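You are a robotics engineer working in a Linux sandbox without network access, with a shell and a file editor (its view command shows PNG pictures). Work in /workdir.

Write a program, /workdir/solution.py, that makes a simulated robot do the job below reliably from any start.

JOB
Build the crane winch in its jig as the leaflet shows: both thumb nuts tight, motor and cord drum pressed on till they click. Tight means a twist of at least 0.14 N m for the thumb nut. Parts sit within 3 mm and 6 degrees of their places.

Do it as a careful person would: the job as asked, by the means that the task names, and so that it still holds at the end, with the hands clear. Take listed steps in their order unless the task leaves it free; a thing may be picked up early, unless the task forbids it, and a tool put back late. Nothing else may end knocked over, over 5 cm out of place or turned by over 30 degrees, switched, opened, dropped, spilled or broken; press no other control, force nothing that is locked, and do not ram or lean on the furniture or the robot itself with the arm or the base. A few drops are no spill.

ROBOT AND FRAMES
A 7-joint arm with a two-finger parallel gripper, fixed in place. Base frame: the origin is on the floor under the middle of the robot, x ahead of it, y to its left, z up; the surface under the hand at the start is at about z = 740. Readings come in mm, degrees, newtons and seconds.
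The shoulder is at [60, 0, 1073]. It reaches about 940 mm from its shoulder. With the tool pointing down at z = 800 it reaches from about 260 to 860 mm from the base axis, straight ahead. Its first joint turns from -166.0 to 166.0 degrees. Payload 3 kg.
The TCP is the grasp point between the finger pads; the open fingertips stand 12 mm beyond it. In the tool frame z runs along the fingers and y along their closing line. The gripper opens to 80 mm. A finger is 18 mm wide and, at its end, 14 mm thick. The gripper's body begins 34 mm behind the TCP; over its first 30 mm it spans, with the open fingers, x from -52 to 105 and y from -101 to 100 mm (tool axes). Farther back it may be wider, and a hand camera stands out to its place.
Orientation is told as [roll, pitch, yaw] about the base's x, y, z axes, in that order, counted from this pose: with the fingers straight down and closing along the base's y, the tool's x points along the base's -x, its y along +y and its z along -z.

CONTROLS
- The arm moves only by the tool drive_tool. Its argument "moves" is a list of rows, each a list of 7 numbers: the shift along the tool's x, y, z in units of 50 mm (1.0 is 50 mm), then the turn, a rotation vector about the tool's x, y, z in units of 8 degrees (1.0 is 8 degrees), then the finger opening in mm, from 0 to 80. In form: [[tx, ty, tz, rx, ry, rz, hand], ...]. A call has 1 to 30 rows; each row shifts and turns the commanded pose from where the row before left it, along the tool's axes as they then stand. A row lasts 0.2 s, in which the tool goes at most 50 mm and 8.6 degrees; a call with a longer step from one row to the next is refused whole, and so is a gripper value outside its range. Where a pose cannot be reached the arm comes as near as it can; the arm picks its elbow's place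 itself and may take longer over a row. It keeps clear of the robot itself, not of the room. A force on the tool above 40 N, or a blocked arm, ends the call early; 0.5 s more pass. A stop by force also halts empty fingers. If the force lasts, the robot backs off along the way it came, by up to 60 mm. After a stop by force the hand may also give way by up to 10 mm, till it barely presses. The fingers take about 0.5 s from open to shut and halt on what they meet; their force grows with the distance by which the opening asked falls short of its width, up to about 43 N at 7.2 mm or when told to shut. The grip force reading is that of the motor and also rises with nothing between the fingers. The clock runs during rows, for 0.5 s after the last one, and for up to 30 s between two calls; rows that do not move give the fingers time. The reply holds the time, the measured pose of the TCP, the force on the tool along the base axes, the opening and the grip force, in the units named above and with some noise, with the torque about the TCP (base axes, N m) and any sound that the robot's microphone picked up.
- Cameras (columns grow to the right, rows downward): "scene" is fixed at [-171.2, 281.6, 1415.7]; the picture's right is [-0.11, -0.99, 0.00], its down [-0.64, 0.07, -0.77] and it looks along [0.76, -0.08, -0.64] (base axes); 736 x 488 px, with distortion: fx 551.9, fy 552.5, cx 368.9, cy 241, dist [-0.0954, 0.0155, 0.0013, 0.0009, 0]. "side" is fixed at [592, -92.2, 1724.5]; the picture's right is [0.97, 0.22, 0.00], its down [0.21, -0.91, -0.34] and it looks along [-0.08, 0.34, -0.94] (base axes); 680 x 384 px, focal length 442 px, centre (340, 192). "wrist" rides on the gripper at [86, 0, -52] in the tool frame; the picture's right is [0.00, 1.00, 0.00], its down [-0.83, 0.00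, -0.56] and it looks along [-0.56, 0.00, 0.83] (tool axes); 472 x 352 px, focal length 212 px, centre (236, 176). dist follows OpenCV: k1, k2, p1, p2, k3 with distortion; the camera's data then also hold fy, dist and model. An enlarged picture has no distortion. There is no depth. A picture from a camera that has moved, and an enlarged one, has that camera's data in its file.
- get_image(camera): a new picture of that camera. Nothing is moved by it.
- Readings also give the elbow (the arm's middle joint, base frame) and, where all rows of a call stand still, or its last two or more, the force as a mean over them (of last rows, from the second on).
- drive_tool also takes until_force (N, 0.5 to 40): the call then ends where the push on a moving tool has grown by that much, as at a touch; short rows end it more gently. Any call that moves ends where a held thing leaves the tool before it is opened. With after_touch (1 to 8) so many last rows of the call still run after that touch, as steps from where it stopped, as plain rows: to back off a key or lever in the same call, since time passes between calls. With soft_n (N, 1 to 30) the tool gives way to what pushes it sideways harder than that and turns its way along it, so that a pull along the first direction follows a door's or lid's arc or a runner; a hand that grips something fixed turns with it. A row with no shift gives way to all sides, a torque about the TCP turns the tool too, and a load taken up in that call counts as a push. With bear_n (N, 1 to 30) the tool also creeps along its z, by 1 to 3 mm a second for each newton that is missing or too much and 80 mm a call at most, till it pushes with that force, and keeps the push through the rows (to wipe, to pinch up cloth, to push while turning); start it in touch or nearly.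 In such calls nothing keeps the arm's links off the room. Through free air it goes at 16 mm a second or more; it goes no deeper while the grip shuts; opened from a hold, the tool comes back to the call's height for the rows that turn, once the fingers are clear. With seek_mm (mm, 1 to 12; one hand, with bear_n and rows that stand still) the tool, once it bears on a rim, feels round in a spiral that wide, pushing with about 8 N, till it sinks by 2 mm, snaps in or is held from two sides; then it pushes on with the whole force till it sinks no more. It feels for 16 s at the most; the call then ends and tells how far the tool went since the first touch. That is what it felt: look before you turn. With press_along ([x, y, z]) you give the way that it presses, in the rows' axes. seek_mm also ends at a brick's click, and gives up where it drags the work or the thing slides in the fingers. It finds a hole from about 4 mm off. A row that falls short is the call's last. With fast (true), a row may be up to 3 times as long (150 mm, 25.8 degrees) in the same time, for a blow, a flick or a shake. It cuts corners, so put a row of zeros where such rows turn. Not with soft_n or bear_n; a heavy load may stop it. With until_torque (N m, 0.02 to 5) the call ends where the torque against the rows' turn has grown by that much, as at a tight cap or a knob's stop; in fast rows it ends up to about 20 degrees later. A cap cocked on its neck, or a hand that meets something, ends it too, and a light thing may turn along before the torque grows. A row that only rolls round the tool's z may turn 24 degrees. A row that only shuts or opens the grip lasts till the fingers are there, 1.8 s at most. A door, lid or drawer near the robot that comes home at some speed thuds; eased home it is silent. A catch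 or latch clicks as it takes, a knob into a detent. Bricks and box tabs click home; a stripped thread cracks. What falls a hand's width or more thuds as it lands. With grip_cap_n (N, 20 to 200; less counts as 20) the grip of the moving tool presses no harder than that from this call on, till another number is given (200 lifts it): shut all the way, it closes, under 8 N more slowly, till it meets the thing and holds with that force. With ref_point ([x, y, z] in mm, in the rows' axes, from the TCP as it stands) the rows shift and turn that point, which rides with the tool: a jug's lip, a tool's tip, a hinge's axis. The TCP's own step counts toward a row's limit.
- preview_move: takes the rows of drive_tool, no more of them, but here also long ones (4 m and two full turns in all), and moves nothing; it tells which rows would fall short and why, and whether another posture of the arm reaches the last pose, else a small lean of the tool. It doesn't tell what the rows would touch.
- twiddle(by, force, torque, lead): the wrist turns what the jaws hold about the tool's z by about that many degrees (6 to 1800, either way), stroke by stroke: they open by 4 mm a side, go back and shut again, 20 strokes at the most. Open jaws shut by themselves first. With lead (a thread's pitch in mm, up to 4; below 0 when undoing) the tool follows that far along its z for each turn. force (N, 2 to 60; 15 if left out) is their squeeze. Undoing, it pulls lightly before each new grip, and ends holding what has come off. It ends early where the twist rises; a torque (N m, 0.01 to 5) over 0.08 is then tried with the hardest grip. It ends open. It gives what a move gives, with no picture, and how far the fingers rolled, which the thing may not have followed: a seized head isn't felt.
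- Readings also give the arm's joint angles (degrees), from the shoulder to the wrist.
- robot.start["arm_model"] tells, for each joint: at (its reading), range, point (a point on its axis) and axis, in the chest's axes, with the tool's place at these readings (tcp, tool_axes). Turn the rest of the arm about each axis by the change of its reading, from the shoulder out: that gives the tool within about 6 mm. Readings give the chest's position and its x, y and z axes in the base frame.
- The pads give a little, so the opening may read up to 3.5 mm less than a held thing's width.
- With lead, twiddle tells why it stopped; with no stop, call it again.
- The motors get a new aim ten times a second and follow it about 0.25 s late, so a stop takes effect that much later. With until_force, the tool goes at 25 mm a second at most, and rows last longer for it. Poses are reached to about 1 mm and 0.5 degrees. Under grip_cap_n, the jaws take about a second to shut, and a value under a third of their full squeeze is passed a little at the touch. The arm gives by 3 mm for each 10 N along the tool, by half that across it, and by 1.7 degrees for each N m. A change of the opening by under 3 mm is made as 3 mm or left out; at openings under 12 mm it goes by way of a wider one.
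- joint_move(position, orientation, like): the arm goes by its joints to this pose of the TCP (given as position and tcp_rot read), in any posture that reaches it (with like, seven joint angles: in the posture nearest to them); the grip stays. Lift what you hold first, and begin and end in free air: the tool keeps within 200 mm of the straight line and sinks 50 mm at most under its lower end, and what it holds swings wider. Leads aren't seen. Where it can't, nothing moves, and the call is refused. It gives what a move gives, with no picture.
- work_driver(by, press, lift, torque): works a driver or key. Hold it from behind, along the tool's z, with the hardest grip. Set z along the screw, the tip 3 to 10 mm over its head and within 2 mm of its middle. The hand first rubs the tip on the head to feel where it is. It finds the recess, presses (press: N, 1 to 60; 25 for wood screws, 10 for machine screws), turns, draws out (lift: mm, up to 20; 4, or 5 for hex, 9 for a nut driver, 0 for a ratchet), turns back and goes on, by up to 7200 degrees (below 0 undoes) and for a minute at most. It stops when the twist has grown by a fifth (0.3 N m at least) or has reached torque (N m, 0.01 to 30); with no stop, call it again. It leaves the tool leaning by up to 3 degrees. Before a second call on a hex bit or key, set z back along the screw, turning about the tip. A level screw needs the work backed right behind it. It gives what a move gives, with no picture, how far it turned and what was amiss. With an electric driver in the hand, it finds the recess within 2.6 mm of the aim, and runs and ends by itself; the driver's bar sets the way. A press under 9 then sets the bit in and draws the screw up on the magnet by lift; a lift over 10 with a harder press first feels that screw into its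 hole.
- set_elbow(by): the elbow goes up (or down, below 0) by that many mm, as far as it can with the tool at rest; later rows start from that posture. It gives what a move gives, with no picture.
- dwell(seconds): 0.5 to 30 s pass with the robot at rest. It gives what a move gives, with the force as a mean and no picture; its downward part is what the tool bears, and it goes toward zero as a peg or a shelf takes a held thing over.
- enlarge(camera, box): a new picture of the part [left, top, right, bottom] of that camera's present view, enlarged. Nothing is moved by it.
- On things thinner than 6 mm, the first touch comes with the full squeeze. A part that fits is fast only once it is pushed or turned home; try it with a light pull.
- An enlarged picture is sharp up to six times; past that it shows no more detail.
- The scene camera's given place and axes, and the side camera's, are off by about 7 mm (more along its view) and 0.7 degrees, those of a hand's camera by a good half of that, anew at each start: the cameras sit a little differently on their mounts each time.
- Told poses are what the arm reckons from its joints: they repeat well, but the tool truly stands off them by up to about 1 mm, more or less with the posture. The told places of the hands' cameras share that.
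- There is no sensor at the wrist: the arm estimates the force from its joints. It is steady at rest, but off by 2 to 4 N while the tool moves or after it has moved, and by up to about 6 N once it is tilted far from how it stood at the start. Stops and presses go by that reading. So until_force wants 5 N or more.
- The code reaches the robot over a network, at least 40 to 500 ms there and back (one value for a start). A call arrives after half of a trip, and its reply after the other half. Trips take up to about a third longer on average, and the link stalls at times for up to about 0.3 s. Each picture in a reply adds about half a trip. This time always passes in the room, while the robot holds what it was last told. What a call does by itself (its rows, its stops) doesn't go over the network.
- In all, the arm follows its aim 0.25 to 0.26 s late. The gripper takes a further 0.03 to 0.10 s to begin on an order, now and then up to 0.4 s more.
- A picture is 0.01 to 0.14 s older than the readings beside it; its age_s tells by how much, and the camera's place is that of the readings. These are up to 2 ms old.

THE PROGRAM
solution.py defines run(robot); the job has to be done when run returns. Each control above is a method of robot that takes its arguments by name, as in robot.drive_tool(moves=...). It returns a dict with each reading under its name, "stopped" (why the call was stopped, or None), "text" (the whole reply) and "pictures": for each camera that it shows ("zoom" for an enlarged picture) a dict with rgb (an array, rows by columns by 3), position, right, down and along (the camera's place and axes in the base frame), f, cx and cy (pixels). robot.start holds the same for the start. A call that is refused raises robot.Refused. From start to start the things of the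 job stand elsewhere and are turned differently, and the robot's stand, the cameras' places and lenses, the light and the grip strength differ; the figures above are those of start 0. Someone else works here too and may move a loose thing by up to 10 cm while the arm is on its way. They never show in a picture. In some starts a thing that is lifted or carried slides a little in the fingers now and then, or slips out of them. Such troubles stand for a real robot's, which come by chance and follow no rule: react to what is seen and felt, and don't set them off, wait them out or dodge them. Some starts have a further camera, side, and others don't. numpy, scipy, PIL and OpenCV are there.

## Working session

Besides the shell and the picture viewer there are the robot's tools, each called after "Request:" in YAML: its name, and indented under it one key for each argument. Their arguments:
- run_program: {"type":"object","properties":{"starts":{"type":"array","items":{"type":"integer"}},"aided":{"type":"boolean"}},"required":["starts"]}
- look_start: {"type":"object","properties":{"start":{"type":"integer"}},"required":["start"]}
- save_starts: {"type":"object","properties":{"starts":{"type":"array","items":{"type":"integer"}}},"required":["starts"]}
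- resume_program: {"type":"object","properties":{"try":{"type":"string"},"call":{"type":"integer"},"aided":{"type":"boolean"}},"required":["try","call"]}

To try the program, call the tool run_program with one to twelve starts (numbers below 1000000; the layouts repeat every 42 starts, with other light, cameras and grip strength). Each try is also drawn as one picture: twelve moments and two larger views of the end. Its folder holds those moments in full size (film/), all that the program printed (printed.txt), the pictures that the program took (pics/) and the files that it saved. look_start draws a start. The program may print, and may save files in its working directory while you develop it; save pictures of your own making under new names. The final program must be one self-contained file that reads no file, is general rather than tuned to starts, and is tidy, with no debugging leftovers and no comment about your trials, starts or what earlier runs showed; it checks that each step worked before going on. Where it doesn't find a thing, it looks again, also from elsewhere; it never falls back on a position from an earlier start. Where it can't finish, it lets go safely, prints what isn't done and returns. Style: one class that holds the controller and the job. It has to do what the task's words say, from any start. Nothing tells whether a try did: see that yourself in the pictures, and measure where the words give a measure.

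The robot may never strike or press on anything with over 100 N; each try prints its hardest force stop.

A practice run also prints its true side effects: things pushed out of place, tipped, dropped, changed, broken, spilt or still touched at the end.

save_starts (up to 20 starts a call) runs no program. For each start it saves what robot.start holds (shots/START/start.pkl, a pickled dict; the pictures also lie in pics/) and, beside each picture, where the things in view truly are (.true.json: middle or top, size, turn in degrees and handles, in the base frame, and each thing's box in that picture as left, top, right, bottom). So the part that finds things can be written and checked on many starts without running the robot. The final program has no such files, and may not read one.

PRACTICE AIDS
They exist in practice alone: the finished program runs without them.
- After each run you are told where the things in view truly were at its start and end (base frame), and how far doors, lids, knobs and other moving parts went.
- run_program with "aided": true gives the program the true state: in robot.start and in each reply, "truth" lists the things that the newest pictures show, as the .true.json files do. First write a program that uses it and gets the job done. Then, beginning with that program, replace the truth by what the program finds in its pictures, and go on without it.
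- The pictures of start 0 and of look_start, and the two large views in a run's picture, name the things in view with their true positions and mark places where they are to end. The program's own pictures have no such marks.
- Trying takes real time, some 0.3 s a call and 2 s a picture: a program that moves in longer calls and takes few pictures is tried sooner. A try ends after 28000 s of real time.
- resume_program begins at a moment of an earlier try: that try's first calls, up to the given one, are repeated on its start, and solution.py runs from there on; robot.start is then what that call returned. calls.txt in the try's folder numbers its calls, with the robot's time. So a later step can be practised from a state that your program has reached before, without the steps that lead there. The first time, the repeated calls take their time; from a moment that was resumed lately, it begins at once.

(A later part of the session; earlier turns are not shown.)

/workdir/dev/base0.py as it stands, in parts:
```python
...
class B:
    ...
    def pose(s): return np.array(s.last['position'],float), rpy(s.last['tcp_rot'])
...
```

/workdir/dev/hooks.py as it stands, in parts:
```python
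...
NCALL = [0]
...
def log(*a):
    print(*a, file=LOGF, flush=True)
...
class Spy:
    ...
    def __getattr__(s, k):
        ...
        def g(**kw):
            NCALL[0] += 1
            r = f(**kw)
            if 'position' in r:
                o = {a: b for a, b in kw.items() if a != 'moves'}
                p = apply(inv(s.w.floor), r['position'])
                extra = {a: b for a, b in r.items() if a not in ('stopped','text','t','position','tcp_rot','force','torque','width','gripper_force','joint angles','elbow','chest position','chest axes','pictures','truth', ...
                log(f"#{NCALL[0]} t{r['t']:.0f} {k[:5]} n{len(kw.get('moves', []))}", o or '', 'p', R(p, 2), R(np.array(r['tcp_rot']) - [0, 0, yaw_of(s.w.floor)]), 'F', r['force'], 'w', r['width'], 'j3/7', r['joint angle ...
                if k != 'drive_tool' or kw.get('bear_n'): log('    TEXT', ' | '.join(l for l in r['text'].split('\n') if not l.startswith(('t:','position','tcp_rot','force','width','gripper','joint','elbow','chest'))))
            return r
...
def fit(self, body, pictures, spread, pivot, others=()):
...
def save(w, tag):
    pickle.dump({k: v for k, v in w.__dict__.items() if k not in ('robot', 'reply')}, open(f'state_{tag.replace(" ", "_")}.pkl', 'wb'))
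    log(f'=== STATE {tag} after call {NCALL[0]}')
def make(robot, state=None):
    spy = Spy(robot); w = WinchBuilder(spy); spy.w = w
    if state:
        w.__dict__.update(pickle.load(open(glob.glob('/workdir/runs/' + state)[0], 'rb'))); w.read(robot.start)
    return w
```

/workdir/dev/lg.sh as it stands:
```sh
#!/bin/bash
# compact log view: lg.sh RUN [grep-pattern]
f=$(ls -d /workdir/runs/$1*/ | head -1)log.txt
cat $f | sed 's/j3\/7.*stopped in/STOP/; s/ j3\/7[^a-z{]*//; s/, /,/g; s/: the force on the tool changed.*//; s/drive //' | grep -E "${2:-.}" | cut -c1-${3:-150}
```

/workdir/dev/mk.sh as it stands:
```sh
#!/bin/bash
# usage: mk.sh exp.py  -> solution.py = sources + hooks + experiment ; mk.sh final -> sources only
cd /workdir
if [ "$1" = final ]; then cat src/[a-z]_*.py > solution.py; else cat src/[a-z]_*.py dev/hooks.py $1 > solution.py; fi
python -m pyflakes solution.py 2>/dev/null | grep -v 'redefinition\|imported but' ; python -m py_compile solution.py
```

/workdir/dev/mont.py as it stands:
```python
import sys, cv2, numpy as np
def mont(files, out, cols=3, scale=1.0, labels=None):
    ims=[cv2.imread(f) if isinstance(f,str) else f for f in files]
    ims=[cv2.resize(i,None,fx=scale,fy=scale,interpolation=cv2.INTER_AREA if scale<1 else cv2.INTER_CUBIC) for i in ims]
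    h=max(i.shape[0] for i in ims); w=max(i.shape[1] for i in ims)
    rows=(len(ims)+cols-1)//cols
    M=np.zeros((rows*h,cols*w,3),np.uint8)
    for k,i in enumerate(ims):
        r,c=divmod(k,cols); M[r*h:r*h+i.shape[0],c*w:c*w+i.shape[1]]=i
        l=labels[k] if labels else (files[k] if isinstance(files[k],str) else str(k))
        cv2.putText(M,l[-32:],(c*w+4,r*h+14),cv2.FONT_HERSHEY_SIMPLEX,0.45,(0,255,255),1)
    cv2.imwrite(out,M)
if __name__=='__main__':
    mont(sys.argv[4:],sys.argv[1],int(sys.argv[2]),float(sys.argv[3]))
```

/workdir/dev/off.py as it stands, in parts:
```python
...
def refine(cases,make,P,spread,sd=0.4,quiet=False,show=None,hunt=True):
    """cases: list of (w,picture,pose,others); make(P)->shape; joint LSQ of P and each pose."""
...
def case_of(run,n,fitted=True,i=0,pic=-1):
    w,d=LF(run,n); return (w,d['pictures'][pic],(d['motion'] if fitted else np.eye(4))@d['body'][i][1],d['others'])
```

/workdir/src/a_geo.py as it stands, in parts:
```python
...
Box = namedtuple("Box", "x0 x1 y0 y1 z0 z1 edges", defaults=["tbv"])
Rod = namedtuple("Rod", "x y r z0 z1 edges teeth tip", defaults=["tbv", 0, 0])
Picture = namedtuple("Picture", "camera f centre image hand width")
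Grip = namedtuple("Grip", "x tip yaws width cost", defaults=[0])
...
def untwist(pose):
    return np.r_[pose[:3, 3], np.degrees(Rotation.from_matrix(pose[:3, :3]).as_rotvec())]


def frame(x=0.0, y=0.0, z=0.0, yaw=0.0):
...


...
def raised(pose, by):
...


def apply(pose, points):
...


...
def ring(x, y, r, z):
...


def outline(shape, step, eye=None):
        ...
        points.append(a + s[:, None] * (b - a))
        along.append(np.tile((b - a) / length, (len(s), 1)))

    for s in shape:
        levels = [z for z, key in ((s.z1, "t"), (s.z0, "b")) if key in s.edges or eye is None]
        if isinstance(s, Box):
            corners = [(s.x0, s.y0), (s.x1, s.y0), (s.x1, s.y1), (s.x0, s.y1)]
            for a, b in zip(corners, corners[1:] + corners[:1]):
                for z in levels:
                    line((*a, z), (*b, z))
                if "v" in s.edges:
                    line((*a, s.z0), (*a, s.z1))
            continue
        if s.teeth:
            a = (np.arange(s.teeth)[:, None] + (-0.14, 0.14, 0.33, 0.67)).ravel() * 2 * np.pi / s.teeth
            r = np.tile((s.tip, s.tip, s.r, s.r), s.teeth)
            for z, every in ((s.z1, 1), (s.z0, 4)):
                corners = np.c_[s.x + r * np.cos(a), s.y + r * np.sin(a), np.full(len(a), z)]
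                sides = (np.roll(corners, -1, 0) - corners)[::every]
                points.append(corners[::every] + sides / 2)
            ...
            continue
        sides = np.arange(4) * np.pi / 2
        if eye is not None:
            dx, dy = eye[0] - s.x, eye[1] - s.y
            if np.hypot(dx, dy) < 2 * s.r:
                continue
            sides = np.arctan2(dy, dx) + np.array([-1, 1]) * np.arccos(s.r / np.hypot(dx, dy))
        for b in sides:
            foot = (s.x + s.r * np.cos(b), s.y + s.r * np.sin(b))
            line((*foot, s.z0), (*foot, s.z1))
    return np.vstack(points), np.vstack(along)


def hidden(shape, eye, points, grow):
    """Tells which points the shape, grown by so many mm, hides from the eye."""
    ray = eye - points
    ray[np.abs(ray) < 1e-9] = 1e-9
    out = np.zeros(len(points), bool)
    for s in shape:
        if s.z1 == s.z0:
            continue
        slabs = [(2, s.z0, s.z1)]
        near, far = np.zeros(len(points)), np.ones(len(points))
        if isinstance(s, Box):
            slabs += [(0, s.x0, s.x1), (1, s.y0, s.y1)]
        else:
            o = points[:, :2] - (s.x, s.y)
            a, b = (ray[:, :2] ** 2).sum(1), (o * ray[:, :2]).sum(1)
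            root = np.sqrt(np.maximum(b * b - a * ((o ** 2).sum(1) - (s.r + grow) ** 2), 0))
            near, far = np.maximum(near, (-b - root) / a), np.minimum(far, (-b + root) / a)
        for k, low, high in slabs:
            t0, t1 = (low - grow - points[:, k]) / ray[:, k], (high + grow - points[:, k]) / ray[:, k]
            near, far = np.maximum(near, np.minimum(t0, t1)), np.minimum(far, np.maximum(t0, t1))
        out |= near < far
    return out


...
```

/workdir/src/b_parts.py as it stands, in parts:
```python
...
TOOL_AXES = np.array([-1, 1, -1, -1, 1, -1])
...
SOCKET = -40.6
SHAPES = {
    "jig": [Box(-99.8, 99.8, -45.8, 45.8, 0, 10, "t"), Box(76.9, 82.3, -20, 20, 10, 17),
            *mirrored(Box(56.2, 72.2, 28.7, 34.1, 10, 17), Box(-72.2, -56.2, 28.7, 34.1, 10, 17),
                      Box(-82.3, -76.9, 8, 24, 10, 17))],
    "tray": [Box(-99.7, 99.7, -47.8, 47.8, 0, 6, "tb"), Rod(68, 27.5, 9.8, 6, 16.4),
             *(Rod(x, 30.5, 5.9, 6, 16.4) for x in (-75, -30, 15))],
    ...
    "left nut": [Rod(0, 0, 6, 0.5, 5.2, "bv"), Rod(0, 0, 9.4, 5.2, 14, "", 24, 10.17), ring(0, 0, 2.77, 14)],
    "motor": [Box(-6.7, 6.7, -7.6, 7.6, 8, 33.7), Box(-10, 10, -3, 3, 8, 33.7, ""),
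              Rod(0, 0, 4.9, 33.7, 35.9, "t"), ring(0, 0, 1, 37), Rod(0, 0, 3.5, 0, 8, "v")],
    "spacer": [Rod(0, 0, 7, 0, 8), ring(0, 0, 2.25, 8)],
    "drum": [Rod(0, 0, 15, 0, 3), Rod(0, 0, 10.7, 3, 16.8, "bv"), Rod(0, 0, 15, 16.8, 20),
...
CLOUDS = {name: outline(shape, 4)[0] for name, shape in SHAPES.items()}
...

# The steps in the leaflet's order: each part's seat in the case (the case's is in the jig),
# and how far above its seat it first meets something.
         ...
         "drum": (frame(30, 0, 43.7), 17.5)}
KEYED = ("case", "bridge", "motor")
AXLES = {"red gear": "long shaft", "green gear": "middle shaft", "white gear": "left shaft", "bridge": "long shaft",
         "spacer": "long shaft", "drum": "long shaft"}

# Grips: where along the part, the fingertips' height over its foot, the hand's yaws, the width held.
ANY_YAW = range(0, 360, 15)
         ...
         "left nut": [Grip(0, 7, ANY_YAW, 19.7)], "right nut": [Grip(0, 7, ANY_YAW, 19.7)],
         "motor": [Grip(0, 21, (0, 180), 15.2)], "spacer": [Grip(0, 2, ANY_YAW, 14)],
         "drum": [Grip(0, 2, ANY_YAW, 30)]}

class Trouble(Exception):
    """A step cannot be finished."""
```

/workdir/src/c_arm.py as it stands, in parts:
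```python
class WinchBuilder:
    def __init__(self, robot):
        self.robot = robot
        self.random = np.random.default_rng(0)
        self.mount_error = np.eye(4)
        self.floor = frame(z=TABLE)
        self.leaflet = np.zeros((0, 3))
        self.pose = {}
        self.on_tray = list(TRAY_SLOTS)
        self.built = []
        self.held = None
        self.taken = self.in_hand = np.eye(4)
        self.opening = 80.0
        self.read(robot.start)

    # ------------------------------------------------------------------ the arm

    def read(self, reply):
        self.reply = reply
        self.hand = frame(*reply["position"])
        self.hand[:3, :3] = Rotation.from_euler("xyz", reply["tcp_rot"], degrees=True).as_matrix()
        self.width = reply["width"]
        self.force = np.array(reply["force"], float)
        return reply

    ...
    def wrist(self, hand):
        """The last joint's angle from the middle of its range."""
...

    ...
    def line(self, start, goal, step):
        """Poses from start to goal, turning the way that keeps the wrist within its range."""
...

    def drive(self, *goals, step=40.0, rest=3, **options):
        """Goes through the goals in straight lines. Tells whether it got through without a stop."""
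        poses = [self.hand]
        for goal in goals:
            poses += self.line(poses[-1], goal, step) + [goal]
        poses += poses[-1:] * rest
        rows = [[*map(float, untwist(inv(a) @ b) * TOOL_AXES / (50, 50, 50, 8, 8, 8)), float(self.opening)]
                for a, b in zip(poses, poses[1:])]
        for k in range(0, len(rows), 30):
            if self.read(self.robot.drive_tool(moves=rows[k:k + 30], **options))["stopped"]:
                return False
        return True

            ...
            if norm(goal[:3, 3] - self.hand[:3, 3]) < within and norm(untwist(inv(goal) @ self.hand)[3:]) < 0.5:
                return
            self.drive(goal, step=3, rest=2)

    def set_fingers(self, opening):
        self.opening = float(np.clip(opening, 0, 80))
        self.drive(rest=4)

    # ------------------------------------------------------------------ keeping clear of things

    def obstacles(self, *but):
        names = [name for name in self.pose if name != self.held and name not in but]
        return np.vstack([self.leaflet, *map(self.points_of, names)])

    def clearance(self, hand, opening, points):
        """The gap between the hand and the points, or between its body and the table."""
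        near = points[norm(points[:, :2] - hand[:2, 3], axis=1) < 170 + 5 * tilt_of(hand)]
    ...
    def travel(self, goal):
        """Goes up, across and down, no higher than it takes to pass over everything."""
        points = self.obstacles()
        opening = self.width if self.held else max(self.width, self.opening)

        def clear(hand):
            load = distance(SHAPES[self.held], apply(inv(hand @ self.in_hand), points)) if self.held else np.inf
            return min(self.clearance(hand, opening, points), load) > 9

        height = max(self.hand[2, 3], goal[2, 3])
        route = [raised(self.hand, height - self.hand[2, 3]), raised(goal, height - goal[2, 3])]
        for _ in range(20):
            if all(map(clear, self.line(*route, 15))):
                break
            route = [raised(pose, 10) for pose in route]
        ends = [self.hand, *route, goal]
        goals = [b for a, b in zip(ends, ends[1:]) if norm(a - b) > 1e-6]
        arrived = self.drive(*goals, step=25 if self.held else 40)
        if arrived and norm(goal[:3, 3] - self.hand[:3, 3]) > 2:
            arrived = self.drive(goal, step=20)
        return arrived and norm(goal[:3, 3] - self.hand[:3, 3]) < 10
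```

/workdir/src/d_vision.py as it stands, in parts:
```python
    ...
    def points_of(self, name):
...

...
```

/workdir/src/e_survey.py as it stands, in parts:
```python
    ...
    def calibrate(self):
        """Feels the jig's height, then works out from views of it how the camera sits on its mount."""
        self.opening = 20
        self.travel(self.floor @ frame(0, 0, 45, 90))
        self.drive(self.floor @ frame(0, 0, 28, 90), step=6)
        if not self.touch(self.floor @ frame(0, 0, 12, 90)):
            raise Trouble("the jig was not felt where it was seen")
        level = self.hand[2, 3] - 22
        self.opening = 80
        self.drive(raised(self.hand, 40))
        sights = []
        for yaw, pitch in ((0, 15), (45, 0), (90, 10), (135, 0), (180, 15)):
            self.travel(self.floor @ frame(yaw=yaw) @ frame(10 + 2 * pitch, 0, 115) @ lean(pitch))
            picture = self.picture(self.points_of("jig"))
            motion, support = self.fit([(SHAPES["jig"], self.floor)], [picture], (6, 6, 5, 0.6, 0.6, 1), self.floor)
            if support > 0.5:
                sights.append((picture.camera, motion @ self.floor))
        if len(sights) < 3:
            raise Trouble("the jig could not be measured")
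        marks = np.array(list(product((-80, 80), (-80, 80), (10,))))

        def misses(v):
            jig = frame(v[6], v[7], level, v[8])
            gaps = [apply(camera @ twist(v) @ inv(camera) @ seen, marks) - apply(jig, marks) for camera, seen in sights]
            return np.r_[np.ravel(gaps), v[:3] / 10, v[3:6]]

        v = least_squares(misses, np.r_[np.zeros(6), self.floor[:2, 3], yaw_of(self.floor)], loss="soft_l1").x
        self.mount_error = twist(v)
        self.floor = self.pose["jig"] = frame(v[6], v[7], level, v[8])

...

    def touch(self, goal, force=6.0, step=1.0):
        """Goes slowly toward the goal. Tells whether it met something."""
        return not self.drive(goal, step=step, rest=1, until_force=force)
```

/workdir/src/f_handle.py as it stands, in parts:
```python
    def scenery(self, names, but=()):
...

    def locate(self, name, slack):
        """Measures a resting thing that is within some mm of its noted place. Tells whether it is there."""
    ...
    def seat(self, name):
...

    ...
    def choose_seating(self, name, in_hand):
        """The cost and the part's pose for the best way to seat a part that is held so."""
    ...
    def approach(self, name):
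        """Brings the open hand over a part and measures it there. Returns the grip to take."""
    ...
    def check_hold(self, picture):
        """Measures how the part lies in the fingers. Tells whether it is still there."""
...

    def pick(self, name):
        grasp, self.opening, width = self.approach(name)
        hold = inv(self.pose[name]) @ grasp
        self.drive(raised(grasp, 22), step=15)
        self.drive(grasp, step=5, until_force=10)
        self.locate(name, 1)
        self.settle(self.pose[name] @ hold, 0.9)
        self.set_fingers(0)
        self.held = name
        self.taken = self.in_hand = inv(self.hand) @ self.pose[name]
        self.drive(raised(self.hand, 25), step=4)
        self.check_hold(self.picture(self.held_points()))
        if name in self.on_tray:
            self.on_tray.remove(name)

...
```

```bash
cd /workdir
python - <<'EOF'
import re
p='src/c_arm.py'; s=open(p).read()
a=s.index('    def drive(self'); b=s.index('    # ------------------------------------------------------------------ keeping clear')
s=s[:a]+'''    def row(self, motion):
        return [*map(float, motion * TOOL_AXES / (50, 50, 50, 8, 8, 8)), float(self.opening)]

    def run_rows(self, rows, goal, **options):
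        """Runs rows that lead to the goal. Tells whether they got through without a stop."""
        stopped = any(self.read(self.robot.drive_tool(moves=rows[k:k + 30], **options))["stopped"]
                      for k in range(0, len(rows), 30))
        miss = untwist(inv(goal) @ self.hand)
        self.aim = self.hand if stopped or norm(miss[:3]) > 2 or norm(miss[3:]) > 1 else goal
        return not stopped

    def drive(self, *goals, step=40.0, rest=2, **options):
        """Goes through the goals in straight lines. Tells whether it got through without a stop."""
        poses = [self.aim]
        for goal in goals:
            poses += self.line(poses[-1], goal, step)
        poses += poses[-1:] * rest
        return self.run_rows([self.row(untwist(inv(a) @ b)) for a, b in zip(poses, poses[1:])], poses[-1], **options)

    def touch(self, *goals, force=6.0, step=1.5):
        """Goes slowly through the goals. Tells whether it met something."""
        return not self.drive(*goals, step=step, rest=1, until_force=force)

    def settle(self, target, offset, within):
        """Brings a point of the hand over the target; a short hop frees the joints from their friction."""
        for _ in range(2):
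            miss = (target - apply(self.hand, offset))[:2]
            if norm(miss) < within:
                return
            goal = frame(*miss) @ self.aim
            self.drive(raised(goal, 4), goal, step=2)

    def set_fingers(self, opening):
        self.opening = float(np.clip(opening, 0, 80))
        self.drive(rest=3)

'''+s[b:]
s=s.replace('''        self.read(robot.start)
''','''        self.read(robot.start)
        self.aim = self.hand
''')
s=s.replace('''        self.reply = reply
''','')
s=s.replace('''        self.force = np.array(reply["force"], float)
''','''        self.torque = reply["torque"][2]
        self.clicked = self.clicked or "click" in reply["text"]
''')
s=s.replace('''        self.opening = 80.0
''','''        self.opening = 80.0
        self.grip_width = 0.0
        self.clicked = False
''')
a=s.index('        height = max(self.hand[2, 3], goal[2, 3])')
s=s[:a]+'''        height = max(self.aim[2, 3], goal[2, 3])
        route = [raised(self.aim, height - self.aim[2, 3]), raised(goal, height - goal[2, 3])]
        for _ in range(20):
            if all(map(clear, self.line(*route, 15))):
                break
            route = [raised(pose, 10) for pose in route]
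        ends = [self.aim, *route, goal]
        goals = [b for a, b in zip(ends, ends[1:]) if norm(a - b) > 1e-6]
        arrived = self.drive(*goals, step=25 if self.held else 40)
        if arrived and self.aim is self.hand:
            arrived = self.drive(goal, step=20)
        return arrived and norm(goal[:3, 3] - self.hand[:3, 3]) < 10

'''
open(p,'w').write(s)

p='src/e_survey.py'; s=open(p).read()
s=s[:s.index('    def touch(self')]
s=s.replace('Trouble(','RuntimeError(').replace('self.drive(raised(self.hand, 40))','self.drive(raised(self.aim, 40), rest=0)')
open(p,'w').write(s)
p='src/b_parts.py'; s=open(p).read()
s=s[:s.index('class Trouble')]
s=s.replace('KEYED = ("case", "bridge", "motor")\n','KEYED = ("case", "bridge", "motor")\nPRESSED = ("motor", "drum")\nNUTS = ("left nut", "right nut")\nPECKS = ((0, 0), (0, 0), (0.8, 0), (-0.8, 0), (0, 0.8), (0, -0.8), (1.2, 1.2), (-1.2, -1.2), (1.2, -1.2), (-1.2, 1.2))\n')
open(p,'w').write(s)

p='src/f_handle.py'; s=open(p).read()
s=s.replace('Trouble(','RuntimeError(')
s=s[:s.index('    def pick(self')]
s+='''    def holds(self):
        return self.width > self.grip_width - 2.2

    def held_points(self):
        return apply(self.hand @ self.in_hand, CLOUDS[self.held])

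    def withdraw(self, opening):
        """Opens the fingers and takes the hand up and away."""
        self.held = None
        self.set_fingers(opening)
        self.drive(raised(self.aim, 45), step=15)

    def pick(self, name):
        """Takes a part from where it rests. Tells whether the fingers hold it."""
        grasp, self.opening, width = self.approach(name)
        hold = inv(self.pose[name]) @ grasp
        self.drive(raised(grasp, 20), step=15, rest=0)
        self.touch(grasp, force=10, step=5)
        if self.hand[2, 3] > grasp[2, 3] + 2.5 or not self.locate(name, 1):
            self.withdraw(self.opening)
            return False
        self.settle((self.pose[name] @ hold)[:3, 3], np.zeros(3), 0.9)
        opening = self.opening
        self.set_fingers(0)
        if not max(width - 4, 1.5) < self.width < width + 4:
            self.withdraw(opening)
            return False
        self.held, self.grip_width = name, self.width
        self.taken = self.in_hand = inv(self.hand) @ self.pose[name]
        if name in self.on_tray:
            self.on_tray.remove(name)
        return self.drive(raised(self.aim, 25), step=5) and self.holds()

'''
open(p,'w').write(s)
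EOF
cat > src/g_seat.py <<'EOF'
    # ------------------------------------------------------------------ setting in place

    def sight(self, name):
        """Measures both the held part and what takes it."""
        base = "jig" if name == "case" else "case"
        wide = self.picture(self.points_of(base))
        near = self.picture(np.vstack([self.held_points(), raised(self.seat(name), SEATS[name][1] - 8)[:3, 3]]))
        self.check_hold(near)
        held = (SHAPES[name], near.hand @ self.in_hand)
        others = [held, *self.scenery(self.built, but=[base])]
        motion, support = self.fit(self.scenery([base]), [near, wide], (1, 1, 0.7, 0.1, 0.1, 0.5), self.pose[base], others)
        if support > 0.3:
            for part in self.built or [base]:
                self.pose[part] = motion @ self.pose[part]
        return near

    def axle_lean(self, name, picture):
        """How far the top of the shaft that takes this part stands aside of its foot."""
        axle = AXLES[name]
        foot, top = self.seat(axle), (0, 0, SHAPES[axle][-1].z1)
        others = [(SHAPES[name], picture.hand @ self.in_hand), *self.scenery(self.built, but=[axle])]
        motion, support = self.fit([(SHAPES[axle], foot)], [picture], (0.15, 0.15, 0, 1, 1, 0), foot, others)
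        return (apply(motion @ foot, top) - apply(foot, top))[:2] * (support > 0.5)

    def gap(self, name):
        """How far the held part is above its seat."""
        return (inv(self.seat(name)) @ self.hand @ self.in_hand)[2, 3]

    def insert(self, name):
        """Lowers the held part into its seat; where it catches on a rim, lifts it and tries a little aside."""
        entry, rest = SEATS[name][1], SEATS[name][2]
        turn = inv(self.seat(name)) @ self.choose_seating(name, self.in_hand)[1]

        def over(height, aside=(0, 0)):
            return frame(*aside, height) @ self.seat(name) @ turn @ inv(self.in_hand)

        if not self.travel(over(entry + (38 if name in AXLES else 12))) or not self.holds():
            return False
        picture = self.sight(name)
        lean_aside = self.axle_lean(name, picture) if name in AXLES and name != "bridge" else np.zeros(2)
        for peck in PECKS:
            aside = lean_aside + peck
            if self.gap(name) < entry + 2:
                self.drive(raised(self.aim, entry + 6 - self.gap(name)), step=4, rest=0)
            self.drive(over(entry + 2.5, aside), step=6)
            if not self.holds():
                return False
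            self.sight(name)
            if norm(untwist(inv(over(0)) @ self.aim)[3:]) > 1 or not entry + 1 < self.gap(name) < entry + 5:
                self.drive(over(entry + 7, aside), over(entry + 2.5, aside), step=3)
            self.settle((frame(*aside) @ self.seat(name))[:3, 3], self.in_hand[:3, 3], 0.25)
            entered = raised(self.aim, entry - 3 - self.gap(name))
            home = frame(*-aside, -entry - 1) @ entered
            if self.touch(entered, step=1) and self.gap(name) > max(entry - 2.5, rest):
                continue
            for force in (6, 9, 12):
                self.touch(raised(home, self.aim[2, 3] - home[2, 3] - 2), home, force=force, step=2)
                if self.gap(name) < rest:
                    return self.holds()
        return False

    def press_home(self, name):
        """Presses the held part down till it clicks."""
        self.clicked = False
        for force in (20, 30):
            self.touch(raised(self.aim, -self.gap(name) - 12), force=force, step=1)
            if self.clicked:
                break
        self.drive(raised(self.aim, 1), step=1, rest=0)
        return self.clicked

    # ------------------------------------------------------------------ the thumb nuts

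    def roll(self, angle, step):
        """Rows that turn the hand clockwise, seen from above, and then rest."""
        count = int(np.ceil(abs(angle) / step))
        return [self.row(np.array([0, 0, 0, 0, 0, -angle / count]))] * count + [self.row(np.zeros(6))]

    def run_down(self, name):
        """Spins the nut down its stud with a light grip on its top, clear of the motor's socket."""
        start = self.seat(name) @ frame(z=11.5 + 12)
        start = start @ frame(yaw=self.wrist(start) + STROKE / 2)
        self.drive(start, step=5)
        self.settle(start[:3, 3], np.zeros(3), 0.6)
        end, rows = self.aim @ frame(yaw=-STROKE), []
        for stroke in range(22):
            self.opening = 16
            self.run_rows(rows + [self.row(np.zeros(6))] + self.roll(STROKE, 23), end)
            log('     stroke', stroke, self.torque)
            if stroke > 9 and self.torque > 0.2:
                break
            self.opening = 28
            rows = [self.row(np.zeros(6))] + self.roll(-STROKE, 23)
        self.set_fingers(28)

EOF
python - <<'EOF'
p='/workdir/src/b_parts.py'; s=open(p).read()
a=s.index('# The steps in the leaflet'); b=s.index('KEYED =')
s=s[:a]+'''# The steps in the leaflet's order: each part's seat in the case (the case's is in the jig), how far above
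# its seat it first meets something, and how far above it may stay under a light push.
SEATS = {"case": (frame(0, 0, 10), 7, 1.5), "left shaft": (frame(-20, 0, 3.2), 8.6, 1.5),
         "middle shaft": (frame(4, 0, 3.2), 8.6, 1.5), "long shaft": (frame(30, 0, 3.2), 8.6, 1.5),
         "red gear": (frame(30, 0, 11.8), 49.4, 1.5), "green gear": (frame(4, 0, 11.8), 26.4, 1.5),
         "white gear": (frame(-20, 0, 11.8), 26.4, 1.5), "bridge": (frame(0, 0, 32.7), 28.5, 1.5),
         "left nut": (frame(-67, 0, 35.7), 10.1, 7.5), "right nut": (frame(67, 0, 35.7), 10.1, 7.5),
         "motor": (frame(SOCKET, 0, 27.7), 12, 6), "spacer": (frame(30, 0, 35.7), 25.5, 1.5),
         "drum": (frame(30, 0, 43.7), 17.5, 13)}
STROKE = 200
'''+s[b:]
open(p,'w').write(s)
p='/workdir/dev/hooks.py'; s=open(p).read()
s=s.replace("'F', r['force'], 'w', r['width'],","'F', r['force'], 'T', r['torque'][2], 'w', r['width'], 'g', r['gripper_force'],")
s=s.replace("w.read(robot.start)\n","w.read(robot.start); w.aim = w.hand\n")
open(p,'w').write(s)
EOF
cat > dev/x.py <<'EOF'
def run(robot):
    w=make(robot,'019_start7/state_on_left.pkl'); NCALL[0]=265
    name='left nut'; w.held=None; w.set_fingers(28)
    w.run_down(name)
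    save(w,'run down')
    H=w.seat(name)@frame(0,0,11.5+12,17)
    if abs(w.wrist(H))>100: H=H@frame(yaw=180)
    w.drive(H); H=raised(H,-4.5); w.drive(H,step=3)
    def turn(d,**k): w.run_rows(w.roll(d,3),w.aim@frame(yaw=-d),**k)
    for k in range(3):
        w.opening=28; w.drive(H); turn(2); turn(2)
        w.set_fingers(0); turn(27,until_torque=0.2); w.drive(rest=2); w.set_fingers(28)
    w.withdraw(28); w.pose[name]=w.seat(name); w.built.append(name)
    save(w,'nuts')
    for name in ('motor','spacer','drum'):
        if not w.pick(name): return log('pick failed')
        save(w,'held '+name)
        ok=w.insert(name); log('  INSERT',ok,w.gap(name)); save(w,'in '+name)
        if not ok: return
        if name in PRESSED: log('  PRESS',w.press_home(name),w.gap(name))
        w.pose[name]=w.hand@w.in_hand; w.withdraw(w.width+8); w.built.append(name)
        P=w.pose[name]; w.fit([(SHAPES[name],P)],[w.picture(w.points_of(name))],(1,1,2,1,1,4),P,w.scenery(w.built,but=[name]))
        save(w,name)
EOF
dev/mk.sh dev/x.py
```

```text
(no output)
```

Request:
resume_program:
  try: "019_start7"
  call: 265

```text
start 7: the program crashed; ended at 833 s after 75 calls; force stops 0; side effects: wi spacer is still touched; picture: runs/021_start7/film.png
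truly, at the start (base frame, mm): winch case middle [85.0, 537.0, 763.0], turned -27.0 degrees; long shaft middle [493.0, 589.0, 775.0], turned -168.0 degrees; short shaft middle [537.0, 598.0, 763.0], turned -168.0 degrees; short shaft middle [581.0, 608.0, 763.0], turned -168.0 degrees; red gear middle [577.0, 556.0, 756.0], turned -168.0 degrees; green gear middle [641.0, 569.0, 756.0], turned -168.0 degrees; white gear middle [514.0, 542.0, 756.0], turned -168.0 degrees; bridge plate middle [91.0, 356.0, 746.0], turned 17.0 degrees; spacer middle [261.0, 286.0, 744.0], turned 25.0 degrees; thumb nut middle [397.0, 415.0, 747.0], turned -114.0 degrees; thumb nut middle [387.0, 294.0, 747.0], turned -129.0 degrees; winch motor middle [634.0, 616.0, 766.0], turned 12.0 degrees; cord drum middle [303.0, 378.0, 752.0], turned -99.0 degrees; centre column middle [-200.0, 517.0, 801.0], turned 0.0 degrees; top knob middle [-215.0, 362.0, 755.0], turned 0.0 degrees; collar middle [-205.0, 432.0, 744.0], turned 180.0 degrees
truly, at the end (base frame, mm): winch case middle [325.0, 517.0, 773.0], turned 0.0 degrees; long shaft middle [360.0, 517.0, 782.0], turned -161.0 degrees; red gear middle [360.0, 517.0, 772.0], turned -149.0 degrees; green gear middle [334.0, 517.0, 772.0], turned 149.0 degrees; white gear middle [310.0, 517.0, 772.0], turned -149.0 degrees; bridge plate middle [330.0, 517.0, 789.0], turned 0.0 degrees; spacer middle [261.0, 287.0, 769.0], turned 25.0 degrees; thumb nut middle [263.0, 517.0, 793.0], turned -108.0 degrees; thumb nut middle [397.0, 517.0, 793.0], turned 146.0 degrees; winch motor middle [289.0, 518.0, 796.0], turned 0.0 degrees; cord drum middle [303.0, 378.0, 752.0], turned -99.0 degrees; gear stand middle [572.0, 577.0, 749.0],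 turned 12.0 degrees
Traceback (most recent call last):
  File "solution.py", line 983, in run
    ok=w.insert(name); log('  INSERT',ok,w.gap(name)); save(w,'in '+name)
  File "solution.py", line 848, in insert
    turn = inv(self.seat(name)) @ self.choose_seating(name, self.in_hand)[1]
           ~~~~~~~~~~~~~~~~~~~~~^~~~~~~~~~~~~~~~~~~~~~~~~~~~~~~~~~~~~~~~~~~~
ValueError: matmul: Input operand 1 does not have enough dimensions (has 0, gufunc core with signature (n?,k),(k,m?)->(n?,m?) requires 1)
```

```bash
cd /workdir; dev/lg.sh 021 '.' 170 | grep -v stroke | head -120
```

```text
#266 t666 n3  p [-65.45,-1.48,70.6] [-0.1,0.2,179.7] F [-0.6,-2.0,1.2] T 0.1 w 27.8 g 0.0
#267 t668 n7  p [-64.65,-0.27,68.5] [-0.2,-0.2,-146.3] F [1.8,-0.3,0.6] T 0.15 w 27.8 g 0.0
#268 t670 n11  p [-67.95,-0.08,69.4] [0.3,0.2,13.6] F [-6.2,-1.7,3.0] T 0.08 w 18.9 g 24.6
#269 t677 n22  p [-67.85,0.32,69.4] [0.1,0.1,13.4] F [-6.3,-1.6,3.3] T 0.01 w 19.2 g 25.0
#270 t683 n22  p [-68.35,-0.08,69.3] [0.2,0.5,13.5] F [-9.9,-1.7,2.9] T 0.17 w 18.8 g 23.9
#271 t689 n22  p [-68.25,-0.18,68.8] [0.1,0.2,13.3] F [-6.2,-2.1,1.6] T 0.08 w 19.1 g 25.4
#272 t695 n22  p [-68.35,0.12,69.3] [0.3,0.5,13.4] F [-8.0,-1.4,3.5] T -0.12 w 19.0 g 25.3
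#273 t701 n22  p [-67.85,-0.48,69.5] [0.4,0.4,13.4] F [-8.1,-1.8,2.1] T 0.09 w 19.1 g 25.4
#274 t708 n22  p [-67.75,-0.08,69.4] [0.0,0.3,13.4] F [-7.7,-2.2,1.6] T 0.01 w 18.8 g 24.2
#275 t714 n22  p [-68.05,-0.18,69.1] [0.2,0.3,13.5] F [-5.4,-2.2,1.8] T 0.16 w 18.8 g 23.5
#276 t720 n22  p [-68.05,0.32,69.2] [0.2,0.3,13.5] F [-8.1,-2.0,2.3] T 0.1 w 18.7 g 24.3
#277 t726 n22  p [-67.95,-0.18,69.7] [0.3,0.5,13.3] F [-7.7,-2.2,1.2] T 0.13 w 18.8 g 24.2
#278 t732 n22  p [-64.75,-0.27,68.5] [0.1,0.1,13.4] F [0.0,-1.2,2.7] T 0.1 w 18.5 g 24.1
#279 t738 n22  p [-64.35,-0.27,68.8] [0.0,0.1,13.6] F [0.5,-0.3,1.5] T 0.17 w 18.7 g 24.3
#280 t744 n22  p [-64.35,-0.47,68.8] [0.2,0.4,13.6] F [1.6,0.4,0.0] T -0.09 w 18.8 g 21.4
#281 t750 n22  p [-64.55,-0.27,68.4] [0.3,0.4,13.6] F [0.3,-1.9,0.7] T 0.23 w 18.7 g 24.3
#282 t751 n3  p [-64.55,-0.27,68.4] [0.3,0.4,13.6] F [0.5,-2.0,0.7] T 0.24 w 27.7 g 0.1
=== STATE run down after call 282
#283 t752 n3  p [-64.65,-0.27,68.4] [0.3,0.4,17.0] F [0.2,-0.7,-0.6] T 0.03 w 27.7 g 0.1
#284 t754 n4  p [-64.65,-0.27,64.0] [0.3,0.4,17.0] F [0.2,0.9,1.2] T 0.35 w 27.7 g 0.0
#285 t755 n3  p [-64.65,-0.27,64.1] [0.3,0.4,17.0] F [0.2,0.9,1.1] T 0.35 w 27.7 g 0.1
#286 t756 n2  p [-64.65,-0.27,64.1] [0.3,0.4,15.5] F [0.2,-0.1,1.2] T 0.24 w 27.7 g 0.0
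#287 t757 n2  p [-64.65,-0.27,64.1] [0.3,0.4,13.1] F [0.0,-0.4,0.9] T 0.2 w 27.7 g 0.1
#288 t758 n3  p [-64.65,-0.27,64.1] [0.2,0.4,13.1] F [0.1,-0.1,1.5] T 0.25 w 18.8 g 43.3
#289 t759 n10 {'until_torque': 0.2} p [-64.95,-0.17,64.1] [0.2,0.4,12.3] F [0.6,-1.8,1.4] T 0.03 w 18.8 g 42.6 STOP row 2': 'the torque grew by the amount asked; the comm
#290 t760 n2  p [-64.95,0.03,64.1] [0.2,0.4,12.4] F [0.6,-1.6,1.3] T 0.04 w 18.8 g 43.2
#291 t762 n3  p [-64.95,0.03,64.1] [0.2,0.4,12.4] F [0.9,-0.5,1.3] T 0.08 w 27.8 g 0.1
#292 t763 n3  p [-65.05,0.13,64.2] [0.4,-0.1,16.8] F [-0.1,-0.6,0.7] T 0.14 w 27.8 g 0.1
#293 t764 n2  p [-65.15,0.13,64.2] [0.4,-0.1,15.3] F [0.5,-0.9,0.6] T 0.13 w 27.8 g 0.1
#294 t765 n2  p [-65.15,0.13,64.3] [0.4,-0.1,13.3] F [1.1,-1.3,1.7] T 0.19 w 27.8 g 0.0
#295 t766 n3  p [-65.15,0.03,64.3] [0.4,-0.1,13.3] F [1.1,-1.5,1.6] T 0.19 w 18.8 g 43.5
#296 t767 n10 {'until_torque': 0.2} p [-65.25,-0.27,64.4] [0.3,0.0,11.3] F [-0.1,-1.7,2.2] T 0.09 w 18.8 g 43.2 STOP row 2': 'the torque grew by the amount asked; the com
#297 t768 n2  p [-65.35,0.13,64.4] [0.3,0.0,11.4] F [0.2,-1.8,2.1] T 0.09 w 18.8 g 42.6
#298 t770 n3  p [-65.35,0.13,64.4] [0.3,0.0,12.0] F [0.5,-0.2,2.1] T 0.16 w 27.8 g 0.0
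#299 t771 n3  p [-64.45,0.83,64.6] [0.3,-0.1,17.4] F [0.5,-0.4,-0.2] T 0.02 w 27.8 g 0.0
#300 t772 n2  p [-64.55,0.73,64.4] [0.3,0.0,15.7] F [0.8,-1.1,0.6] T 0.24 w 27.8 g 0.0
#301 t773 n2  p [-64.55,0.73,64.5] [0.3,0.0,13.7] F [0.5,-1.0,1.0] T 0.14 w 27.8 g 0.0
#302 t774 n3  p [-64.45,0.73,64.4] [0.3,-0.1,13.7] F [0.4,-1.0,1.0] T 0.15 w 18.8 g 43.1
#303 t775 n10 {'until_torque': 0.2} p [-64.35,0.33,64.4] [0.2,0.0,12.0] F [0.4,-1.8,1.1] T -0.08 w 18.8 g 43.1 STOP row 2': 'the torque grew by the amount asked; the comm
#304 t776 n2  p [-64.45,0.63,64.4] [0.2,-0.1,12.2] F [0.7,-1.6,0.9] T -0.02 w 18.8 g 42.9
#305 t777 n3  p [-64.45,0.63,64.4] [0.2,-0.1,12.7] F [0.4,-0.7,1.3] T 0.15 w 27.8 g 0.2
#306 t779 n3  p [-64.45,0.63,64.4] [0.2,-0.1,12.7] F [0.4,-0.7,1.3] T 0.14 w 27.8 g 0.1
#307 t780 n5  p [-65.05,0.83,109.3] [0.2,-0.1,12.7] F [-0.1,-0.7,0.5] T 0.05 w 27.8 g 0.0
=== STATE nuts after call 307
#308 t787 n30  p [295.87,103.45,85.3] [-0.2,30.0,-167.8] F [1.7,-1.8,1.6] T 0.16 w 30.8 g 0.0
#309 t788 n3  p [297.18,99.45,84.8] [0.1,30.1,-168.0] F [2.0,-1.3,1.2] T -0.03 w 30.8 g 0.0
   fit1 tray+motor q=0.48 d [2.19,0.54,0.06,-0.0,0.0,0.06] at [243.96,61.06,-0.21] 11.9 tilt 0.0
   fit2 motor q=0.50 d [-3.21,-0.69,0.05,0.0,-0.0,0.97] at [301.8,100.7,7.84] 12.9 tilt 0.0
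#312 t790 n2  p [295.87,100.05,64.9] [0.1,30.1,-167.2] F [1.4,-0.7,0.7] T 0.08 w 30.8 g 0.1
#313 t791 n5 {'until_force': 10} p [296.28,98.95,44.1] [0.1,30.1,-167.2] F [2.2,-1.8,1.4] T 0.3 w 30.8 g 0.0
   fit3 motor q=0.44 d [0.04,0.57,-0.35,-0.0,0.0,-0.5] at [301.71,101.26,7.49] 12.4 tilt 0.0
#315 t794 n7  p [295.67,100.05,43.9] [0.1,30.1,-167.2] F [2.0,-1.9,1.7] T 0.19 w 30.8 g 0.0
#316 t795 n3  p [295.67,99.95,44.1] [0.2,30.1,-167.2] F [2.1,-2.3,2.2] T 0.1 w 13.9 g 43.4
#317 t797 n7  p [295.67,101.05,68.9] [0.1,30.1,-167.2] F [0.8,-2.5,-0.1] T 0.12 w 13.9 g 42.6
=== STATE held motor after call 317
#318 t802 n20  p [-45.35,-0.54,97.6] [0.1,30.0,-179.3] F [1.8,-1.5,1.1] T 0.2 w 13.9 g 42.9
   fit4 motor q=0.48 d [-0.29,-0.51,0.15,-0.26,0.04,0.71] at [-38.93,0.29,61.13] 1.1 tilt 0.4
   fit5 motor q=0.50 d [-0.27,-0.43,0.08,-0.34,0.57,1.01] at [-38.61,0.3,61.12] 1.4 tilt 0.6
   fit6 case q=0.78 d [-0.09,0.7,0.12,-0.0,0.01,0.25] at [1.79,0.66,9.84] 0.3 tilt 0.1
#321 t804 n4  p [-44.95,-0.44,88.9] [0.5,30.3,-179.7] F [0.7,-2.2,1.0] T 0.2 w 13.9 g 42.7
   fit7 motor q=0.52 d [-0.06,-0.53,0.13,-0.28,0.04,0.82] at [-38.56,0.14,52.44] 0.6 tilt 0.2
   fit8 motor q=0.55 d [0.03,-0.44,-0.1,-0.39,0.57,1.09] at [-38.31,0.16,52.27] 0.9 tilt 0.8
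   fit9 case q=0.75 d [-2.24,-0.09,0.0,0.0,0.04,-0.02] at [-0.45,0.57,9.85] 0.2 tilt 0.1
#324 t807 n7  p [-46.85,-0.44,88.1] [0.6,30.3,-179.7] F [1.2,-1.3,1.4] T 0.36 w 13.9 g 43.2
#325 t809 n7  p [-48.25,0.35,88.8] [0.5,30.3,-179.7] F [1.5,-2.1,1.3] T 0.15 w 13.9 g 43.3
#326 t811 n7 {'until_force': 6.0} p [-47.95,0.06,82.6] [0.6,30.3,-179.7] F [0.7,-2.1,1.0] T 0.26 w 13.9 g 42.4
#327 t813 n8 {'until_force': 6} p [-47.85,0.06,74.7] [0.6,30.3,-179.7] F [1.1,-2.0,2.6] T 0.18 w 13.9 g 42.9 STOP row 7': "the force on the tool changed by as much as was
  INSERT True 0.5880537573207505
=== STATE in motor after call 327
#328 t816 n14 {'until_force': 20} p [-47.95,-0.04,73.4] [0.7,30.2,-179.6] F [1.9,-2.8,3.3] T 0.32 w 13.9 g 43.3 STOP row 11': "the force on the tool changed by as much as
#329 t819 n13 {'until_force': 30} p [-48.05,0.35,73.3] [0.5,30.6,-179.8] F [2.8,-8.3,27.1] T 0.32 w 13.9 g 42.8
#330 t820 n1  p [-48.05,0.45,73.3] [0.4,30.6,-179.8] F [2.8,-8.1,27.1] T 0.31 w 13.9 g 43.0
  PRESS False -0.7762429369759545
#331 t822 n3  p [-47.95,0.46,73.3] [0.4,30.6,-179.9] F [1.4,-2.4,1.6] T 0.29 w 21.9 g 0.0
#332 t823 n5  p [-48.05,-0.65,108.1] [0.8,30.2,-179.7] F [3.9,-2.8,1.0] T 0.19 w 21.9 g 0.1
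   fit10 motor q=0.60 d [0.24,-0.22,-0.37,0.01,-0.06,0.64] at [-41.23,0.87,36.51] 1.2 tilt 0.6
=== STATE motor after call 333
#334 t827 n10  p [-67.96,-229.58,47.1] [0.0,-0.2,165.0] F [1.1,-0.9,1.7] T 0.19 w 29.9 g 0.1
   fit11 spacer q=0.78 d [0.69,-1.02,0.34,-0.0,0.0,0.0] at [-67.31,-231.02,0.34] 0.0 tilt 0.0
#336 t828 n1  p [-67.36,-229.68,33.3] [0.0,-0.2,165.0] F [0.4,-0.3,0.9] T 0.27 w 29.9 g 0.1
#337 t830 n5 {'until_force': 10} p [-67.05,-230.38,13.4] [0.0,-0.2,165.0] F [1.4,-0.9,2.0] T 0.15 w 29.9 g 0.1
   fit12 spacer q=0.59 d [0.1,0.01,0.03,-0.0,0.0,0.0] at [-67.22,-231.01,0.37] 0.0 tilt 0.0
#339 t831 n3  p [-67.05,-230.38,13.7] [0.0,-0.2,165.0] F [1.4,-0.8,2.9] T 0.15 w 12.7 g 43.5
#340 t833 n7  p [-67.35,-230.28,38.3] [0.0,-0.2,165.0] F [1.7,-0.9,0.9] T -0.08 w 12.7 g 42.8
=== STATE held spacer after call 340
```

```bash
cd /workdir; grep -E '^#32[6-9]|^#330' runs/021*/log.txt | cut -c100-420; grep -il 'sound\|click' runs/*/log.txt; python dev/mont.py dev/m1.png 3 1.0 runs/021*/f00{1,2,4,6,9}.jpg runs/021*/f010.jpg
```

```text
0] T 0.26 w 13.9 g 42.4 j3/7 15.2 -54.3  
 T 0.18 w 13.9 g 42.9 j3/7 14.9 -53.3 stopped in row 7: the force on the tool changed by as much as was aske {'stopped in row 7': "the force on the tool changed by as much as was asked; the commanded pose now lies on the row's line, as far along as the tool got"}
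.3] T 0.32 w 13.9 g 43.3 j3/7 14.9 -53.4 stopped in row 11: the force on the tool changed by as much as was ask {'heard': 'snap', 'stopped in row 11': "the force on the tool changed by as much as was asked; the commanded pose now lies on the row's line, as far along as the tool got"}
.1] T 0.32 w 13.9 g 42.8 j3/7 14.8 -52.7  
43.0 j3/7 14.8 -52.7  
```

View /workdir/dev/m1.png

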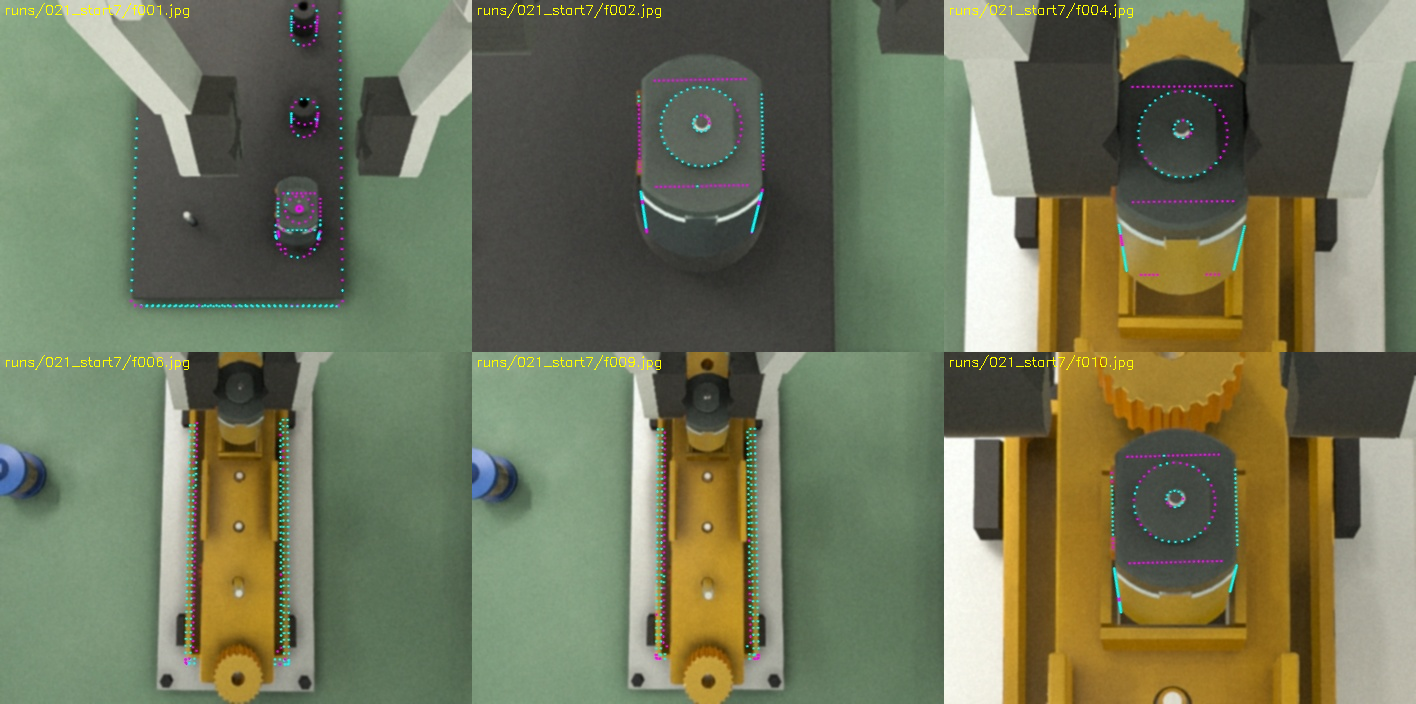

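```bash
cd /workdir
python - <<'EOF'
p='src/a_geo.py'; s=open(p).read()
s=s.replace('Rod = namedtuple("Rod", "x y r z0 z1 edges teeth tip", defaults=["tbv", 0, 0])','Rod = namedtuple("Rod", "x y r z0 z1 edges teeth tip flat", defaults=["tbv", 0, 0, 99])')
s=s.replace('''        for z in levels:
            points.append(np.c_[s.x + s.r * np.cos(a), s.y + s.r * np.sin(a), np.full(len(a), z)])
            along.append(np.c_[-np.sin(a), np.cos(a), np.zeros(len(a))])
''','''        y = np.clip(s.r * np.sin(a), -s.flat, s.flat)
        for z in levels:
            points.append(np.c_[s.x + s.r * np.cos(a), s.y + y, np.full(len(a), z)])
            along.append(np.c_[-np.sin(a), np.cos(a) * (np.abs(y) < s.flat), np.zeros(len(a))])
''')
s=s.replace('''            foot = (s.x + s.r * np.cos(b), s.y + s.r * np.sin(b))
''','''            y = np.clip(s.r * np.sin(b), -s.flat, s.flat)
            foot = (s.x + np.sign(np.cos(b)) * np.sqrt(max(s.r ** 2 - y ** 2, 0)), s.y + y)
''')
s=s.replace('''        else:
            o = points[:, :2] - (s.x, s.y)
''','''        else:
            slabs.append((1, s.y - s.flat, s.y + s.flat))
            o = points[:, :2] - (s.x, s.y)
''')
open(p,'w').write(s)
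p='src/b_parts.py'; s=open(p).read()
s=s.replace('''    "motor": [Box(-6.7, 6.7, -7.6, 7.6, 8, 33.7), Box(-10, 10, -3, 3, 8, 33.7, ""),
              Rod(0, 0, 4.9, 33.7, 35.9, "t"), ring(0, 0, 1, 37), Rod(0, 0, 3.5, 0, 8, "v")],
''','''    "motor": [Rod(0, 0, 10, 8, 33.7, flat=7.6), Rod(0, 0, 4.9, 33.7, 35.9, "t"), ring(0, 0, 1, 37),
              Rod(0, 0, 3.5, 0, 8, "v")],
''')
s=s.replace('"spacer": [Grip(0, 2, ANY_YAW, 14)]','"spacer": [Grip(0, 2.7, ANY_YAW, 14)]')
open(p,'w').write(s)
EOF
cat > dev/t5.py <<'EOF'
exec(open('/workdir/dev/off.py').read())
show=[]
cs=[case_of('021',n) for n in (2,3,4,7,10)]
mk=lambda P:[Rod(0,0,P['r'],8,P['top'],flat=P['flat']),Rod(0,0,P['kr'],P['top'],P['kt'],'t'),ring(0,0,P['pr'],P['pt']),Rod(0,0,3.5,0,8,'v')]
P=refine(cs,mk,dict(r=10,top=33.7,flat=7.6,kr=4.9,kt=35.9,pr=1,pt=37),(.7,.7,.3,.2,.2,2),show=show)
cs=[case_of('021',n) for n in (11,12)]
mk=lambda P:[Rod(0,0,P['r'],0,P['h']),ring(0,0,P['i'],P['h'])]
P=refine(cs,mk,dict(r=7,h=8,i=2.25),(.7,.7,.3,0,0,0),show=show)
mont(show,'/workdir/dev/m1.png',4,0.8)
EOF
python dev/t5.py
```

```text
r=10.04(0.02) top=33.14(0.14) flat=7.70(0.02) kr=4.91(0.02) kt=35.29(0.14) pr=1.05(0.02) pt=36.62(0.15) q [0.69, 0.62, 0.73, 0.82, 0.71]
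     [301.47, 100.6, 7.51, -0.1, 0.01, 13.33]
     [301.4, 101.29, 7.57, 0.08, 0.1, 11.86]
     [-39.27, 0.35, 61.15, 0.6, 0.15, 1.54]
     [-38.89, 0.2, 52.42, 0.24, -0.19, 0.88]
     [-41.52, 0.88, 36.72, 0.02, -0.52, 1.29]
r=7.03(0.02) h=7.73(0.05) i=2.24(0.02) q [0.77, 0.65]
     [-67.55, -230.95, 0.36, -0.0, 0.0, 0.0]
     [-67.51, -230.92, 0.47, -0.0, 0.0, 0.0]
```

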